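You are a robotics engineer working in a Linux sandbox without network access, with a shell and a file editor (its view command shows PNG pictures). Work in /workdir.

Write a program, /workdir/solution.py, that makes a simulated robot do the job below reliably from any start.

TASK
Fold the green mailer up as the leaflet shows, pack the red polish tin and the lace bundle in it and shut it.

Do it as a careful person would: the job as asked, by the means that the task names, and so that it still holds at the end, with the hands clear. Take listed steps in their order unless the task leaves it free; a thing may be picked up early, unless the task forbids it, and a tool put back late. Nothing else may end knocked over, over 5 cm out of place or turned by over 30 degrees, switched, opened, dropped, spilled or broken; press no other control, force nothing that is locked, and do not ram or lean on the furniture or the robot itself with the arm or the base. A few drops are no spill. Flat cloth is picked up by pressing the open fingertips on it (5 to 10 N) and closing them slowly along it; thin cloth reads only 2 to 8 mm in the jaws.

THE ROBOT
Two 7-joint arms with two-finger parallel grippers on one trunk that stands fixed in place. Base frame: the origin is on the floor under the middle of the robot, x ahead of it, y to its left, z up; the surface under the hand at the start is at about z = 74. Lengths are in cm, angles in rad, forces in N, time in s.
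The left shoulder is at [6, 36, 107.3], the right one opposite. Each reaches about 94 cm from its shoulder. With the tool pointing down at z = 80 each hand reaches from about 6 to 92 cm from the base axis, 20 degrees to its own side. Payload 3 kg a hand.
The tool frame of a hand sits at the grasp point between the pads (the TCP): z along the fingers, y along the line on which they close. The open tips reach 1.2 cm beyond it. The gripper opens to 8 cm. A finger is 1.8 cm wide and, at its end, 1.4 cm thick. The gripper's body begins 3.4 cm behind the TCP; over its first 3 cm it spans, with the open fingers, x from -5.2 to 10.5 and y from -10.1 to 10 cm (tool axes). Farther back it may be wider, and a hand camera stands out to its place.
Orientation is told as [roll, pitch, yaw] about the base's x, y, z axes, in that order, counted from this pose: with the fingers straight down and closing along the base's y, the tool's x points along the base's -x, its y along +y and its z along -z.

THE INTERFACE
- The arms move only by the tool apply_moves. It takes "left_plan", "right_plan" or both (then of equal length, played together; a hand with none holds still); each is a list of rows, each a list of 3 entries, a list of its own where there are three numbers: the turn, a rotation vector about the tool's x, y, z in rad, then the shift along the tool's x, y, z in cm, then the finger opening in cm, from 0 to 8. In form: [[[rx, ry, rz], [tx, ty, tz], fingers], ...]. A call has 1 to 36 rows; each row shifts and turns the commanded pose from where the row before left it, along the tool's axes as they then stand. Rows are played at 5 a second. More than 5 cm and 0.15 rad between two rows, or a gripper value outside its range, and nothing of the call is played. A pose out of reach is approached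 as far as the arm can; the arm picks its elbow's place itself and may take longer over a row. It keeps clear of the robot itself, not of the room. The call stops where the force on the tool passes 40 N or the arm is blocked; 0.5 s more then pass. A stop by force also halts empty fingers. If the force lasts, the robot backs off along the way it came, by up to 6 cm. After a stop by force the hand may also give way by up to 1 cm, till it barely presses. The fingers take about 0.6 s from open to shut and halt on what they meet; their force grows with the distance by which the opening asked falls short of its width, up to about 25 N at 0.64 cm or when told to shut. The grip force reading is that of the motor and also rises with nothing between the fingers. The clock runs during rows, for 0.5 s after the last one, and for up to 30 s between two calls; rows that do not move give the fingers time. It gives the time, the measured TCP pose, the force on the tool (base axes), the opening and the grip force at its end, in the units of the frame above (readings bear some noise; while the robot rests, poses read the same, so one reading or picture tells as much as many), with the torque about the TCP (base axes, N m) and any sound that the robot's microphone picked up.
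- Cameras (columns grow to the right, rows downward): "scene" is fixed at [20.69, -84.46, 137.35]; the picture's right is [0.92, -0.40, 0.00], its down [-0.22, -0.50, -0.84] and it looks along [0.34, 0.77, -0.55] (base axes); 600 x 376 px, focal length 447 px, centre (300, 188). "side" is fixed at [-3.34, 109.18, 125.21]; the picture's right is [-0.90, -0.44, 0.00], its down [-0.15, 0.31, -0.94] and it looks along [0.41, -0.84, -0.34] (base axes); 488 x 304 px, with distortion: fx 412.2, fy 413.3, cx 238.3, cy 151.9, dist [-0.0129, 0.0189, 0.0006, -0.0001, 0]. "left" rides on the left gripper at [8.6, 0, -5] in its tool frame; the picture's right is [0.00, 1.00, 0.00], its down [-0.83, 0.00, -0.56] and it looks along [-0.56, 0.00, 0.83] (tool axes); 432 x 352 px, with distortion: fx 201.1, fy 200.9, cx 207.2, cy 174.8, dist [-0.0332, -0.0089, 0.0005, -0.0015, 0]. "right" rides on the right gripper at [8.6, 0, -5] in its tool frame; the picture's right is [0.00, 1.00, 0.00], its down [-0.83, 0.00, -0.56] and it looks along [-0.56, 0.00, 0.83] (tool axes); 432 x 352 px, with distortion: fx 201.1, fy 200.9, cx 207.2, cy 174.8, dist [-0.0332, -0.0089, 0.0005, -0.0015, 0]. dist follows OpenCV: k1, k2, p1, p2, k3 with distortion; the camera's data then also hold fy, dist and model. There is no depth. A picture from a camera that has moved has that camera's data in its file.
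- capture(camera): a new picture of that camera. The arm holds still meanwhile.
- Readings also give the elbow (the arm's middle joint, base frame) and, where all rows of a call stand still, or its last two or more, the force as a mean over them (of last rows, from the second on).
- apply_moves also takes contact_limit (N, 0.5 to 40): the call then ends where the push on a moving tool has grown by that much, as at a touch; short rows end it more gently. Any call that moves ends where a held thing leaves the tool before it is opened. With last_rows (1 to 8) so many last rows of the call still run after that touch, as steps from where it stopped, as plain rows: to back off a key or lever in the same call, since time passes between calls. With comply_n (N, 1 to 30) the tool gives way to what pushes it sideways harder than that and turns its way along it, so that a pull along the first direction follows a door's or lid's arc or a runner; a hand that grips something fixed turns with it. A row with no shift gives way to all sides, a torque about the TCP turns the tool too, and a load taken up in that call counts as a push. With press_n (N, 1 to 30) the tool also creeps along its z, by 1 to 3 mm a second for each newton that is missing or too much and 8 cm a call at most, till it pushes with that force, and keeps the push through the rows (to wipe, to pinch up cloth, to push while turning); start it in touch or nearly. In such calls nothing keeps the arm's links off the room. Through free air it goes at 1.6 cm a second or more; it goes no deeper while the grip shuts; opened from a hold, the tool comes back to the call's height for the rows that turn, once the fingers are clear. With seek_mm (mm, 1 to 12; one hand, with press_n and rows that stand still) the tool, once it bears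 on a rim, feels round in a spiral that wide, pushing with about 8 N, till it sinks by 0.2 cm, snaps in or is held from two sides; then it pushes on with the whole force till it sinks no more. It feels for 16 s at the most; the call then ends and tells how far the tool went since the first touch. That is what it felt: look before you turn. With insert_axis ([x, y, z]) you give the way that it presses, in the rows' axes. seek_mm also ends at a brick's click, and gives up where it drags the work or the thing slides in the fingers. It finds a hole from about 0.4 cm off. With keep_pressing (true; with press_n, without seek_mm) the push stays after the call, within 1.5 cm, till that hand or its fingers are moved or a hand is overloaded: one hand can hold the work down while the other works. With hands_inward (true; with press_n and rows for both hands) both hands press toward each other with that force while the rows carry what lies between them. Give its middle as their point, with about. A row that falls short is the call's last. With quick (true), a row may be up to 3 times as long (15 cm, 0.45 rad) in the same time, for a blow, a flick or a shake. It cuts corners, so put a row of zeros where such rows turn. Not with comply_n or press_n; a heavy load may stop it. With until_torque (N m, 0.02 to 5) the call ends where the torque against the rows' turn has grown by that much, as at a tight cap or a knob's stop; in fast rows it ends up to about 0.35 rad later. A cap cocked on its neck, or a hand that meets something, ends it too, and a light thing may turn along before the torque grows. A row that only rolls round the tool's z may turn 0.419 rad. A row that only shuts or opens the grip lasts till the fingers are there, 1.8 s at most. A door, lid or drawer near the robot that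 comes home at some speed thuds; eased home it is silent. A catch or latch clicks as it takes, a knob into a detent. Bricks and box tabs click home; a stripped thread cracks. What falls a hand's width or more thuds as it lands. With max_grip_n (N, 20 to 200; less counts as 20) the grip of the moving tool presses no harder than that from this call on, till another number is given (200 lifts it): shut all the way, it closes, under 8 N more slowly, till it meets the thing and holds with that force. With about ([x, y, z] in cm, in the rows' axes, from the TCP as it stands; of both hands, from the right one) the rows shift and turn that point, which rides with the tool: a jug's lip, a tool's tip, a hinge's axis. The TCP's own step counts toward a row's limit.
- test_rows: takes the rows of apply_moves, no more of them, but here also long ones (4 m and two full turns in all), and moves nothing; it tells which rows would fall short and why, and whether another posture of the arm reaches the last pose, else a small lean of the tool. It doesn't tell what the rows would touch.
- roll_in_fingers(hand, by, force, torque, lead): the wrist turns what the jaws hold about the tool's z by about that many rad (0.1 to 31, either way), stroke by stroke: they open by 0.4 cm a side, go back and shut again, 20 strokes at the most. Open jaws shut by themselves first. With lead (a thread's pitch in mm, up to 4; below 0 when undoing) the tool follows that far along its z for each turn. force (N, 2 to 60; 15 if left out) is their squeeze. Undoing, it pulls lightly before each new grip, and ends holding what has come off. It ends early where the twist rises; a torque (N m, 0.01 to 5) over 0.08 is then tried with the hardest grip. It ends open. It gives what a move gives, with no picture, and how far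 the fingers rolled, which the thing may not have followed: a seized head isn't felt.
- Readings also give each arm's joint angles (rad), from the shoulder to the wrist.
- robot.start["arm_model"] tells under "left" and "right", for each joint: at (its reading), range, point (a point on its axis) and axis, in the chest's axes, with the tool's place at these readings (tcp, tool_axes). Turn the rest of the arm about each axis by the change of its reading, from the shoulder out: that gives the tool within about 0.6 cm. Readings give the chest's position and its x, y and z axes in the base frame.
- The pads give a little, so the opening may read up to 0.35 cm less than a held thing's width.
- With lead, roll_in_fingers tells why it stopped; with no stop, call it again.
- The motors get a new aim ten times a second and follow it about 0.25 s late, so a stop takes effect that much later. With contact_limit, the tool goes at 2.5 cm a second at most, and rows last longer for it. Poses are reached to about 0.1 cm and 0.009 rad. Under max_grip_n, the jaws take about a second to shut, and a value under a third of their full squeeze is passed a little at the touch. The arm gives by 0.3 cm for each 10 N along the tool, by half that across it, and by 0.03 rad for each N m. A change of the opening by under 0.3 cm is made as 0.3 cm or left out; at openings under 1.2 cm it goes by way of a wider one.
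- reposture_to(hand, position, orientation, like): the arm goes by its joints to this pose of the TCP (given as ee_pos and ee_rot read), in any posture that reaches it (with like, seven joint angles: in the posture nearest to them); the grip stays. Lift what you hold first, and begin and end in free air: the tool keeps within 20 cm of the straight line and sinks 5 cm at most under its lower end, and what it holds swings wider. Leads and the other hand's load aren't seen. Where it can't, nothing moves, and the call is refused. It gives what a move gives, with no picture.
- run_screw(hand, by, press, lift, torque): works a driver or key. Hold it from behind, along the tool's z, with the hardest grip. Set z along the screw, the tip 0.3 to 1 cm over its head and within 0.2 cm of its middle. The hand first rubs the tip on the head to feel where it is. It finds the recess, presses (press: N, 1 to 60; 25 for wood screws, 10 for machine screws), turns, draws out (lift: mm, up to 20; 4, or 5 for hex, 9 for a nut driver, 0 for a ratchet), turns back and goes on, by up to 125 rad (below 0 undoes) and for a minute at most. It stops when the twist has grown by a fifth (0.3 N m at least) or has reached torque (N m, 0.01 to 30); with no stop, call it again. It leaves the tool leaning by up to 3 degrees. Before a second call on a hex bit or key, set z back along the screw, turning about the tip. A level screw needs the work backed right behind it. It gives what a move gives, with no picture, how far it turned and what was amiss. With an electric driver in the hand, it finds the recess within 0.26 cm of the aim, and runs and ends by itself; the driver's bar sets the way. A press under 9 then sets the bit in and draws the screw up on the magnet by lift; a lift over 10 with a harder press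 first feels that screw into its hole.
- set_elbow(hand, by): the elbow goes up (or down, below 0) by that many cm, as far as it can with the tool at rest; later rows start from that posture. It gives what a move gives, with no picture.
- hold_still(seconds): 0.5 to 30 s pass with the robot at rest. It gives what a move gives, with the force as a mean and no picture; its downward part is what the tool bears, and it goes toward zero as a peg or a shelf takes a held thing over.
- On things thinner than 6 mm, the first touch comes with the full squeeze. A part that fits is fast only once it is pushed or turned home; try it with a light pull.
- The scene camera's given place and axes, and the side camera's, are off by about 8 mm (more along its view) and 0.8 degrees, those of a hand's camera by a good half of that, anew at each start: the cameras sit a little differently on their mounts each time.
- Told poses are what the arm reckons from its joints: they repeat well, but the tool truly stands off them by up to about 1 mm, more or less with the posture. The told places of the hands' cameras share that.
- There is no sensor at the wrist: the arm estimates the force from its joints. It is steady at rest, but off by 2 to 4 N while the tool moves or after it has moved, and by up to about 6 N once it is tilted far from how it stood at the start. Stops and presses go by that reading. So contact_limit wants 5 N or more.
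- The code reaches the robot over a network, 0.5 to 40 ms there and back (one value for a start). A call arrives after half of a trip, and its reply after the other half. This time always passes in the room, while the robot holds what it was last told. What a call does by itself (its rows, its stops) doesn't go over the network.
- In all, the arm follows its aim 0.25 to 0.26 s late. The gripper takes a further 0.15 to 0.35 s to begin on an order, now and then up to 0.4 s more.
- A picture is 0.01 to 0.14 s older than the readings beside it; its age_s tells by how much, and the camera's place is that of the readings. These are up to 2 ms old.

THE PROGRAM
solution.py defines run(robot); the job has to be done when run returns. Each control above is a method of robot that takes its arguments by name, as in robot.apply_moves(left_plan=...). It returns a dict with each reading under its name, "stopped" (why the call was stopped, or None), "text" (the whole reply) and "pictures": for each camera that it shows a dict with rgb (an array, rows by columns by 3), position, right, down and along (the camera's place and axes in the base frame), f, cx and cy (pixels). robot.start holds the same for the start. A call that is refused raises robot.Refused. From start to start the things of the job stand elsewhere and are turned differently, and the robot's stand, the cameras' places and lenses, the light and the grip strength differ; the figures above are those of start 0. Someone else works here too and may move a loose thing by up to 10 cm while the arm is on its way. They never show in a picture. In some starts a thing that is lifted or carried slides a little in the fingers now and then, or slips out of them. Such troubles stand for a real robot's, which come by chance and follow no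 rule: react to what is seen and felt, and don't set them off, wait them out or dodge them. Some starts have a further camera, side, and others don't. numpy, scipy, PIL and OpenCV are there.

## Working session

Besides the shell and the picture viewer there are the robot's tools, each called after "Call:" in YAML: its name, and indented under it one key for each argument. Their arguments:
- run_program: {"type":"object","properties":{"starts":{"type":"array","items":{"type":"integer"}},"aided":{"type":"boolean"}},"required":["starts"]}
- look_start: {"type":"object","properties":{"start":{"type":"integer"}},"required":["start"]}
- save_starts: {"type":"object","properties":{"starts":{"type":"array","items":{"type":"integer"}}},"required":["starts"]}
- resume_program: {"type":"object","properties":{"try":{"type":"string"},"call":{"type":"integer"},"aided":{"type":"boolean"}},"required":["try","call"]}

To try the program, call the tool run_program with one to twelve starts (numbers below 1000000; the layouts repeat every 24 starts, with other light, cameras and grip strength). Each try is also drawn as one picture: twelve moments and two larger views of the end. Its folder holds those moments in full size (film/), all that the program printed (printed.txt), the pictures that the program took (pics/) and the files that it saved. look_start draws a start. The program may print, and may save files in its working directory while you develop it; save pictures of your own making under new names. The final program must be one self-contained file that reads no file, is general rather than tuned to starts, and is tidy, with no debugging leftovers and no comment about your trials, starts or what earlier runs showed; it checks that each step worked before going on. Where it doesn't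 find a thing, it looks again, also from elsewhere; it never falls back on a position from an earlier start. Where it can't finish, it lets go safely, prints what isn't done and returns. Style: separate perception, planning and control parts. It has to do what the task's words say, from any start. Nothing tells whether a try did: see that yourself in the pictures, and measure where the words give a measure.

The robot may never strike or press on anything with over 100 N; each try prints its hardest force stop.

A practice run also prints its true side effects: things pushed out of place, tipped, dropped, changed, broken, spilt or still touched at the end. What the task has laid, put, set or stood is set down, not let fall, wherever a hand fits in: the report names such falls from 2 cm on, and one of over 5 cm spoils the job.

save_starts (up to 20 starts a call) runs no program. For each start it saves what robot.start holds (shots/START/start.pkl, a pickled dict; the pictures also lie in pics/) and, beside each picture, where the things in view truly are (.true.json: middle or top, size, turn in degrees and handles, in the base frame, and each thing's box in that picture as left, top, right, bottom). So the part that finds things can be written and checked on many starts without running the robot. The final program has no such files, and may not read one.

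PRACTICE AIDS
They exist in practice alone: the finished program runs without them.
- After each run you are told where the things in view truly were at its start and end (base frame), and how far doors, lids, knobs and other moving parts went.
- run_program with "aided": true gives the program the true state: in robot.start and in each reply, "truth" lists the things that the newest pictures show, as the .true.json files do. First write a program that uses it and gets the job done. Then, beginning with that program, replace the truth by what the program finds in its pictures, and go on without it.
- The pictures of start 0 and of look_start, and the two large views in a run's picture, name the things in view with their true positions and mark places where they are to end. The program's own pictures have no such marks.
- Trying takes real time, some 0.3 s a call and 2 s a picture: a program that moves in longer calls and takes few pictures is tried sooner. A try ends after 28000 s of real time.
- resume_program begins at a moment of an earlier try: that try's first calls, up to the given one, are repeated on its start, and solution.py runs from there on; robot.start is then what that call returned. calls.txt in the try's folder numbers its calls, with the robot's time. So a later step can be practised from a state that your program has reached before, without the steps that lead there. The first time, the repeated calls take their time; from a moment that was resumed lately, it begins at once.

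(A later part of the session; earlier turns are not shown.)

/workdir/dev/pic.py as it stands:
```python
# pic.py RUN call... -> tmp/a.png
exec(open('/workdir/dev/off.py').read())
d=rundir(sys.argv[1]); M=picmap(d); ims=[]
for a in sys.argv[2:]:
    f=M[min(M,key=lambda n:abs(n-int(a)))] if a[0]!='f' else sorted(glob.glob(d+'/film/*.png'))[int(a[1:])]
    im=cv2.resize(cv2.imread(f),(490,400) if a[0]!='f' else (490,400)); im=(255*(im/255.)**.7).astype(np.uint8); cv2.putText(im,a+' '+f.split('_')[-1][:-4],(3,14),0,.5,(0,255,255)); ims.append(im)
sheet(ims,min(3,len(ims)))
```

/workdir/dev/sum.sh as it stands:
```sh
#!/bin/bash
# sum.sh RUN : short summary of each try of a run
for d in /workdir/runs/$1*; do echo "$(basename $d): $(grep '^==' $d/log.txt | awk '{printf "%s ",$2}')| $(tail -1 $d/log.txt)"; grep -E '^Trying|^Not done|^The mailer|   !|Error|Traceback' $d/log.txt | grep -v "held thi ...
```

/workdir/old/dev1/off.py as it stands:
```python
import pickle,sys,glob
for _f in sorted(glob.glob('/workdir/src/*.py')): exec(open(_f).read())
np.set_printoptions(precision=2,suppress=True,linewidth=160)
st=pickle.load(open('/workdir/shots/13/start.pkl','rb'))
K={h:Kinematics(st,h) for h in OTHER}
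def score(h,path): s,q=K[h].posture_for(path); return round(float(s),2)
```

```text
truly, at the start (base frame, cm): green mailer middle [62.7, 10.0, 74.1], turned 175.0 degrees; red polish tin middle [46.9, 38.6, 75.0], turned -107.0 degrees; green mailer inside top [62.7, 9.6, 74.3], turned 175.0 degrees; lace bundle middle [63.5, -34.2, 74.8], turned 172.0 degrees; green mailer tuck flap middle [60.5, -15.7, 74.1], turned to -0.0 degrees (shut 90.0, open 0.0); green mailer right lid wing middle [50.2, -6.5, 74.1], turned to 0.0 degrees (shut 90.0, open 0.0); green mailer lid middle [61.2, -7.4, 74.1], turned to -0.0 degrees (shut 90.0, open 0.0); green mailer right front ear middle [51.5, 19.6, 74.1], turned to -0.0 degrees (shut 90.0, open 0.0); green mailer right back ear middle [50.0, 2.4, 74.1], turned to 0.0 degrees (shut 90.0, open 0.0); green mailer back wall middle [61.9, 1.2, 74.1], turned to -0.0 degrees (shut 90.0, open 0.0); green mailer front wall middle [63.5, 18.7, 74.1], turned to 0.0 degrees (shut 90.0, open 0.0); green mailer left lid wing middle [72.2, -8.4, 74.1], turned to 0.0 degrees (shut 90.0, open 0.0); green mailer right outer wall middle [49.8, 11.1, 74.1], turned to -0.0 degrees (shut 90.0, open 0.0); green mailer right wall top middle [46.3, 11.4, 74.1], turned to 0.0 degrees (shut 90.0, open 0.0); green mailer right inner wall middle [42.9, 11.7, 74.1], turned to 0.0 degrees (shut 90.0, open 0.0); leaflet middle [86.5, -22.2, 87.3], turned -96.0 degrees
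truly, at the end (base frame, cm): green mailer middle [49.9, 8.2, 74.1], turned -93.0 degrees; red polish tin middle [48.9, 11.7, 75.3], turned -109.0 degrees; green mailer inside top [50.3, 8.2, 74.3], turned -93.0 degrees; lace bundle middle [50.0, 5.6, 75.1], turned -155.0 degrees; green mailer left wall top middle [50.4, 17.7, 80.5], turned to 88.1 degrees (shut 90.0, open 0.0); green mailer left front ear middle [47.2, 17.9, 77.2], turned to 89.5 degrees (shut 90.0, open 0.0); green mailer left outer wall middle [50.4, 18.0, 77.3], turned to 89.6 degrees (shut 90.0, open 0.0); green mailer left lid wing middle [50.4, 16.8, 77.9], turned to 92.0 degrees (shut 90.0, open 0.0); green mailer left inner wall middle [50.4, 17.3, 77.4], turned to 91.3 degrees (shut 90.0, open 0.0); green mailer left back ear middle [53.5, 17.5, 77.1], turned to 89.5 degrees (shut 90.0, open 0.0)
truly, parts that move: green mailer tuck flap turns from 90 (shut) to 0 (open) degrees: -0 at the start, -0 to 103.9 on the way, 88.4 at the end; green mailer right lid wing turns from 90 (shut) to 0 (open) degrees: 0 at the start, 0 to 172 on the way, 91.7 at the end; green mailer lid turns from 90 (shut) to 0 (open) degrees: -0 at the start, -0.6 to 91.2 on the way, 91.2 at the end; green mailer right front ear turns from 90 (shut) to 0 (open) degrees: -0 at the start, -0 to 167.1 on the way, 89.5 at the end; green mailer right back ear turns from 90 (shut) to 0 (open) degrees: 0 at the start, -68.1 to 163 on the way, 89.5 at the end; green mailer back wall turns from 90 (shut) to 0 (open) degrees: -0 at the start, -0.4 to 160.7 on the way, 91.2 at the end; green mailer front wall turns from 90 (shut) to 0 (open) degrees: 0 at the start, 0 to 90.1 on the way, 89.2 at the end; green mailer left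 lid wing turns from 90 (shut) to 0 (open) degrees: 0 at the start, 0 to 172 on the way, 92 at the end

start 108: the program ran to its end; ended at 1058 s after 619 calls; force stops 0; side effects: none; picture: runs/093_start108/film.png
truly, at the start (base frame, cm): green mailer middle [40.9, -5.8, 74.1], turned -123.0 degrees; red polish tin middle [49.5, 28.5, 75.0], turned -140.0 degrees; green mailer inside top [41.3, -6.0, 74.3], turned -123.0 degrees; lace bundle middle [40.7, -33.5, 74.8], turned 159.0 degrees; green mailer right lid wing middle [49.6, -24.6, 74.1], turned to 0.0 degrees (shut 90.0, open 0.0); green mailer right back ear middle [41.7, -20.6, 74.1], turned to 0.0 degrees (shut 90.0, open 0.0); green mailer lid middle [55.6, -15.3, 74.1], turned to -0.0 degrees (shut 90.0, open 0.0); green mailer back wall middle [48.3, -10.6, 74.1], turned to -0.0 degrees (shut 90.0, open 0.0); green mailer tuck flap middle [62.5, -19.8, 74.1], turned to -0.0 degrees (shut 90.0, open 0.0); green mailer left inner wall middle [51.8, 10.9, 74.1], turned to 0.0 degrees (shut 90.0, open 0.0); green mailer right outer wall middle [33.9, -16.7, 74.1], turned to -0.0 degrees (shut 90.0, open 0.0); green mailer right wall top middle [32.0, -19.7, 74.1], turned to 0.0 degrees (shut 90.0, open 0.0); green mailer left wall top middle [49.9, 8.0, 74.1], turned to 0.0 degrees (shut 90.0, open 0.0); green mailer right inner wall middle [30.1, -22.5, 74.1], turned to 0.0 degrees (shut 90.0, open 0.0); green mailer left lid wing middle [61.6, -6.1, 74.1], turned to 0.0 degrees (shut 90.0, open 0.0); green mailer left back ear middle [54.7, -0.5, 74.1], turned to 0.0 degrees (shut 90.0, open 0.0)
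truly, at the end (base frame, cm): green mailer middle [52.7, 16.9, 74.1], turned -93.0 degrees; red polish tin middle [51.3, 20.4, 75.3], turned 173.0 degrees; green mailer inside top [53.1, 16.9, 74.3], turned -93.0 degrees; lace bundle middle [52.8, 13.9, 75.1], turned 27.0 degrees; green mailer left wall top middle [53.1, 26.5, 80.5], turned to 87.0 degrees (shut 90.0, open 0.0); green mailer left front ear middle [50.0, 26.6, 77.2], turned to 89.5 degrees (shut 90.0, open 0.0); green mailer left outer wall middle [53.1, 26.8, 77.3], turned to 89.6 degrees (shut 90.0, open 0.0); green mailer left lid wing middle [53.2, 25.5, 77.9], turned to 93.7 degrees (shut 90.0, open 0.0); green mailer left inner wall middle [53.1, 26.1, 77.4], turned to 92.3 degrees (shut 90.0, open 0.0); green mailer left back ear middle [56.2, 26.3, 77.1], turned to 89.5 degrees (shut 90.0, open 0.0); green mailer lid middle [52.7, 16.9, 80.2], turned to 91.5 degrees (shut 90.0, open 0.0); green mailer front wall middle [47.0, 17.2, 77.3], turned to 89.4 degrees (shut 90.0, open 0.0); green mailer tuck flap middle [47.3, 17.2, 77.2], turned to 88.1 degrees (shut 90.0, open 0.0); green mailer back wall middle [58.3, 16.7, 77.3], turned to 90.9 degrees (shut 90.0, open 0.0)
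truly, parts that move: green mailer right lid wing turns from 90 (shut) to 0 (open) degrees: 0 at the start, 0 to 172 on the way, 94 at the end; green mailer right back ear turns from 90 (shut) to 0 (open) degrees: 0 at the start, -61.2 to 161 on the way, 89.5 at the end; green mailer lid turns from 90 (shut) to 0 (open) degrees: -0 at the start, -0.7 to 91.5 on the way, 91.5 at the end; green mailer back wall turns from 90 (shut) to 0 (open) degrees: -0 at the start, -0.4 to 158.7 on the way, 90.9 at the end; green mailer tuck flap turns from 90 (shut) to 0 (open) degrees: -0 at the start, -0 to 106.7 on the way, 88.1 at the end; green mailer left inner wall turns from 90 (shut) to 0 (open) degrees: 0 at the start, 0 to 125.9 on the way, 92.3 at the end; green mailer right outer wall turns from 90 (shut) to 0 (open) degrees: -0 at the start, -1.9 to 90.5 on the way, 89.6 at the end; green mailer right wall top turns from 90 (shut) to 0 (open) degrees: 0 at the start, -0.5 to 90.6 on the way, 87.3 at the end

start 109: the program ran to its end; ended at 1076 s after 655 calls; force stops 1, the hardest at 40 N; side effects: none; picture: runs/093_start109/film.png
truly, at the start (base frame, cm): green mailer middle [51.3, 9.3, 74.1], turned -83.0 degrees; red polish tin middle [58.0, 37.8, 75.0], turned -47.0 degrees; green mailer inside top [51.7, 9.4, 74.3], turned -83.0 degrees; lace bundle middle [46.5, -24.9, 74.8], turned -71.0 degrees; green mailer left inner wall middle [48.8, 29.1, 74.1], turned to 0.0 degrees (shut 90.0, open 0.0); green mailer left wall top middle [49.2, 25.7, 74.1], turned to 0.0 degrees (shut 90.0, open 0.0); green mailer left outer wall middle [49.7, 22.2, 74.1], turned to -0.0 degrees (shut 90.0, open 0.0); green mailer right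 inner wall middle [53.7, -10.4, 74.1], turned to 0.0 degrees (shut 90.0, open 0.0); green mailer left back ear middle [58.4, 22.3, 74.1], turned to 0.0 degrees (shut 90.0, open 0.0); green mailer left front ear middle [41.2, 20.2, 74.1], turned to -0.0 degrees (shut 90.0, open 0.0); green mailer right wall top middle [53.3, -7.0, 74.1], turned to 0.0 degrees (shut 90.0, open 0.0); green mailer right outer wall middle [52.8, -3.6, 74.1], turned to -0.0 degrees (shut 90.0, open 0.0); green mailer right back ear middle [61.3, -1.5, 74.1], turned to 0.0 degrees (shut 90.0, open 0.0); green mailer left lid wing middle [67.3, 22.4, 74.1], turned to 0.0 degrees (shut 90.0, open 0.0); leaflet middle [84.8, -32.5, 87.3], turned -77.0 degrees; green mailer right lid wing middle [70.0, 0.5, 74.1], turned to 0.0 degrees (shut 90.0, open 0.0)
truly, at the end (base frame, cm): green mailer middle [46.3, 5.2, 74.1], turned -93.0 degrees; red polish tin middle [45.0, 8.9, 75.3], turned -94.0 degrees; green mailer inside top [46.7, 5.2, 74.3], turned -93.0 degrees; lace bundle middle [46.3, 2.2, 75.1], turned -153.0 degrees; green mailer left wall top middle [46.7, 14.7, 80.5], turned to 87.5 degrees (shut 90.0, open 0.0); green mailer left outer wall middle [46.7, 15.1, 77.3], turned to 89.6 degrees (shut 90.0, open 0.0); green mailer left front ear middle [43.5, 14.9, 77.2], turned to 89.5 degrees (shut 90.0, open 0.0); green mailer left lid wing middle [46.7, 13.8, 77.9], turned to 92.7 degrees (shut 90.0, open 0.0); green mailer left inner wall middle [46.7, 14.3, 77.4], turned to 91.8 degrees (shut 90.0, open 0.0); green mailer left back ear middle [49.8, 14.6, 77.1], turned to 89.5 degrees (shut 90.0, open 0.0)
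truly, parts that move: green mailer left inner wall turns from 90 (shut) to 0 (open) degrees: 0 at the start, 0 to 127.1 on the way, 91.8 at the end; green mailer left wall top turns from 90 (shut) to 0 (open) degrees: 0 at the start, -0.1 to 90.5 on the way, 87.5 at the end; green mailer left outer wall turns from 90 (shut) to 0 (open) degrees: -0 at the start, -1.8 to 90.5 on the way, 89.6 at the end; green mailer right inner wall turns from 90 (shut) to 0 (open) degrees: 0 at the start, -0.1 to 136 on the way, 91.8 at the end; green mailer left back ear turns from 90 (shut) to 0 (open) degrees: 0 at the start, -65.2 to 150.3 on the way, 89.5 at the end; green mailer left front ear turns from 90 (shut) to 0 (open) degrees: -0 at the start, -0 to 161.4 on the way, 89.5 at the end; green mailer right wall top turns from 90 (shut) to 0 (open) degrees: 0 at the start, -0.2 to 90.8 on the way, 87.5 at the end; green mailer right outer wall turns from 90 (shut) to 0 (open) degrees: -0 at the start, -0.1 to 90.5 on the way, 89.6 at the end
```

```bash
cd /workdir && dev/sum.sh 093 | cut -c1-170
```

```text
093_start100: 0 55 136 159 197 237 293 337 373 412 451 476 489 515 | end 542 t950 peak20
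    The mailer is folded, packed and shut.
093_start101: 0 49 186 206 244 284 354 398 446 486 525 552 569 595 | end 620 t1035 peak21
    The mailer is folded, packed and shut.
093_start102: 0 58 161 184 222 264 349 393 457 496 535 568 581 607 | end 629 t1062 peak24
    The mailer is folded, packed and shut.
093_start103: 0 51 130 150 189 231 311 355 404 465 501 526 539 567 | end 592 t1005 peak19
       ! 155 right hand out of reach, approached as far as the arm can
    The mailer is folded, packed and shut.
093_start104: 0 52 156 179 218 260 329 373 421 461 500 529 542 570 | end 594 t1005 peak19
       ! 124  6 (left hand):  at 40 N 
       ! 131 left hand out of reach, approached as far as the arm can
    The mailer is folded, packed and shut.
093_start105: 0 51 167 187 227 269 339 383 434 474 518 545 562 588 | end 612 t1058 peak19
    The mailer is folded, packed and shut.
093_start106: 0 49 149 171 213 255 324 368 418 460 499 532 545 571 | end 595 t1021 peak20
    The mailer is folded, packed and shut.
093_start107: 0 51 171 194 231 273 327 371 485 515 556 595 624 639 667 | end 691 t1202 peak18
    Trying to lock the right wall: it did not hold.
    The mailer is folded, packed and shut.
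093_start108: 0 52 197 217 256 296 366 410 447 487 526 553 568 594 | end 619 t1058 peak19
       ! 134 left hand out of reach, approached as far as the arm can
       ! 136 left hand out of reach, approached as far as the arm can
       ! 142 left hand out of reach, approached as far as the arm can
       ! 144 left hand out of reach, approached as far as the arm can
       ! 146 left hand out of reach, approached as far as the arm can
    The mailer is folded, packed and shut.
093_start109: 0 50 131 189 212 251 293 360 404 486 524 563 590 607 633 | end 655 t1076 peak15
       ! 120  3 (left hand):  at 40 N 
    Trying to break the back crease: the right hand does not hold the right inner wall.
    The mailer is folded, packed and shut.
093_start98: 0 51 150 170 208 250 318 362 424 464 500 529 542 568 | end 592 t1030 peak16
    The mailer is folded, packed and shut.
093_start99: 0 49 128 151 190 232 316 360 411 452 488 517 534 564 | end 590 t1023 peak18
    The mailer is folded, packed and shut.
```

```bash
cd /workdir; sed -n '/== 457/,/== 535/p' runs/093_start102/log.txt | cut -c1-170; tail -5 runs/093_start102/log.txt | cut -c1-170; grep -E "^(47[6-9]|48[0-9]|49[0-6]|61[4-9]|62[0-9]) " runs/093_start102/detail.txt | cut -c1-150; python3 dev/pic.py 093_start102 479 482 485 495 534 629
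```

```text
== 457 pack the lace bundle t764 peak33
  465 see -0.07,0.08,0.5 w0.00  | rbe=90 | (53.0,8.0,7) 
  contents (0, 0) 0
  471 lace (58.2,-35.8,-165) z0.8 err [-0.33 -0.01] 0
  473 lace (58.2,-35.8,-165) z0.8 err [-0.33  0.06] 0
  475 lace (58.2,-35.8,-165) z0.8 err [-0.43  0.02] 0
  481 lace (50.3,-16.9,-145) z12.4 err [-0.31 -0.02] 1
  484 see -0.16,0.09,0.3 w0.00  | row=90 | (53.0,8.0,7)  R[0 2 1]/2.30
  496 see -0.12,0.02,0.4 w0.00  |  | (53.0,8.0,7) 
  contents (1, -1) 24
== 496 pack the tin t820 peak4
  502 see -0.16,0.05,0.4 w0.00  |  | (53.0,8.0,7) 
  contents (1, -1) 23
  520 tin (40.5,32.5,142) z12.5 err [ 0.07 -0.11] 0
  523 see -0.09,0.04,0.5 w0.16  |  | (53.0,8.0,7)  L[ 0 -1  1]/5.23
  535 see -0.16,0.04,0.4 w0.00  |  | (53.0,8.0,7) 
  contents (2, 1) 53
== 535 fold the tuck flap t871 peak4
== 607 shut the lid t1022 peak8
  614 see 0.20,0.01,-0.0 w0.02  |  | (50.2,11.1,-3) 
  627 see -0.15,0.05,-0.0 w0.01 lid+8 tf-6 | lid=82 tf=96 | (49.8,11.2,-2) 
The mailer is folded, packed and shut.
end 629 t1062 peak24
476 pick:1921/pack R*(-3.9,-44.4,1.7)F[2 3 0]/2.34  box0.0,-0.0,-0  
477 carry:1936/pack R*(-3.9,-44.5,4.7)F[ 1  2 -1]/2.30  box0.0,-0.0,-0  
478 carry:1936/pack R*(-3.9,-44.5,4.7)F[ 1  2 -1]/2.30  box0.0,-0.0,-0  
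479 carry:1936/pack R*(-8.9,-25.9,4.7)F[2 2 1]/2.30  box0.1,-0.1,-1  
480 carry:1936/pack R*(-8.9,-26.0,13.2)F[-1  2  2]/2.30  box0.1,-0.1,-1  
482 carry:1936/pack R*(-6.4,-4.8,13.0)F[0 2 1]/2.30  box0.1,-0.1,-1  
485 carry:1936/pack R*(-6.4,-4.7,13.0)F[1 1 1]/2.30  box0.2,-0.1,-0  
486 carry:1936/pack R*(-2.4,-4.7,9.0)F[2 1 2]/2.30  box0.2,-0.1,-0  
487 set_down:1944/pack R*(-2.4,-4.8,3.5)F[1 3 1]/2.30  box0.2,-0.1,-0  
488 set_down:1947/pack R*(-2.4,-4.8,11.5)F[0 2 1]/3.12  box0.2,-0.1,-0  
489 park:1403/release R(-2.4,-4.8,11.5)F[0 2 1]/3.12  box0.2,-0.1,-0  
490 release:1556/let_go R*(-2.5,-4.8,16.0)F[1 1 2]/3.82  box0.2,-0.1,-0  
491 rise:1395/park  box0.2,-0.1,-0  
492 park:1403/release  box0.2,-0.1,-0  
493 fly:1424/view  box0.2,-0.1,-0  
494 view:1506/look_inside  box0.2,-0.1,-0  
615 fly:1424/shut_lid  box-0.2,-0.0,-0  
616 shut_lid:2047/<module> L*(7.1,-0.1,23.4)F[ 0 -2  4]/4.72  box-0.2,-0.0,-0  
617 shut_lid:2050/<module> L*(0.7,-0.0,14.4)F[0 2 1]/6.94 tf=96 lid=20 bw=91 box-0.2,-0.1,-0  
618 shut_lid:2050/<module> L*(-2.2,-0.1,8.8)F[-2  2  5]/6.79 lid=70 tf=104 box-0.2,-0.2,0  
619 shut_lid:2051/<module> L*(-2.9,-0.0,8.2)F[-2  4  7]/7.96 lid=82 tf=96 box-0.4,-0.1,0  
620 bear_down:1386/shut_lid L*(-2.9,-0.0,8.2)F[-1  3 11]/8.00  box-0.4,-0.1,0  
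621 bear_down:1386/shut_lid L*(-2.9,-0.0,8.2)F[-1  1 15]/8.00  box-0.4,-0.1,0  
622 bear_down:1386/shut_lid L*(-2.9,-0.0,8.2)F[-2  2 20]/8.00  box-0.4,-0.1,0  
623 shut_lid:2053/<module> L*(-3.0,0.1,8.9)F[ 0  2 -3]/8.00  box-0.5,0.1,0  
624 rise:1395/fly  box-0.5,0.1,0  
625 fly:1424/look  box-0.5,0.1,0  
628 park:1403/release  box0.1,-0.0,0  
629 park:1403/release  box0.1,-0.0,0  
```

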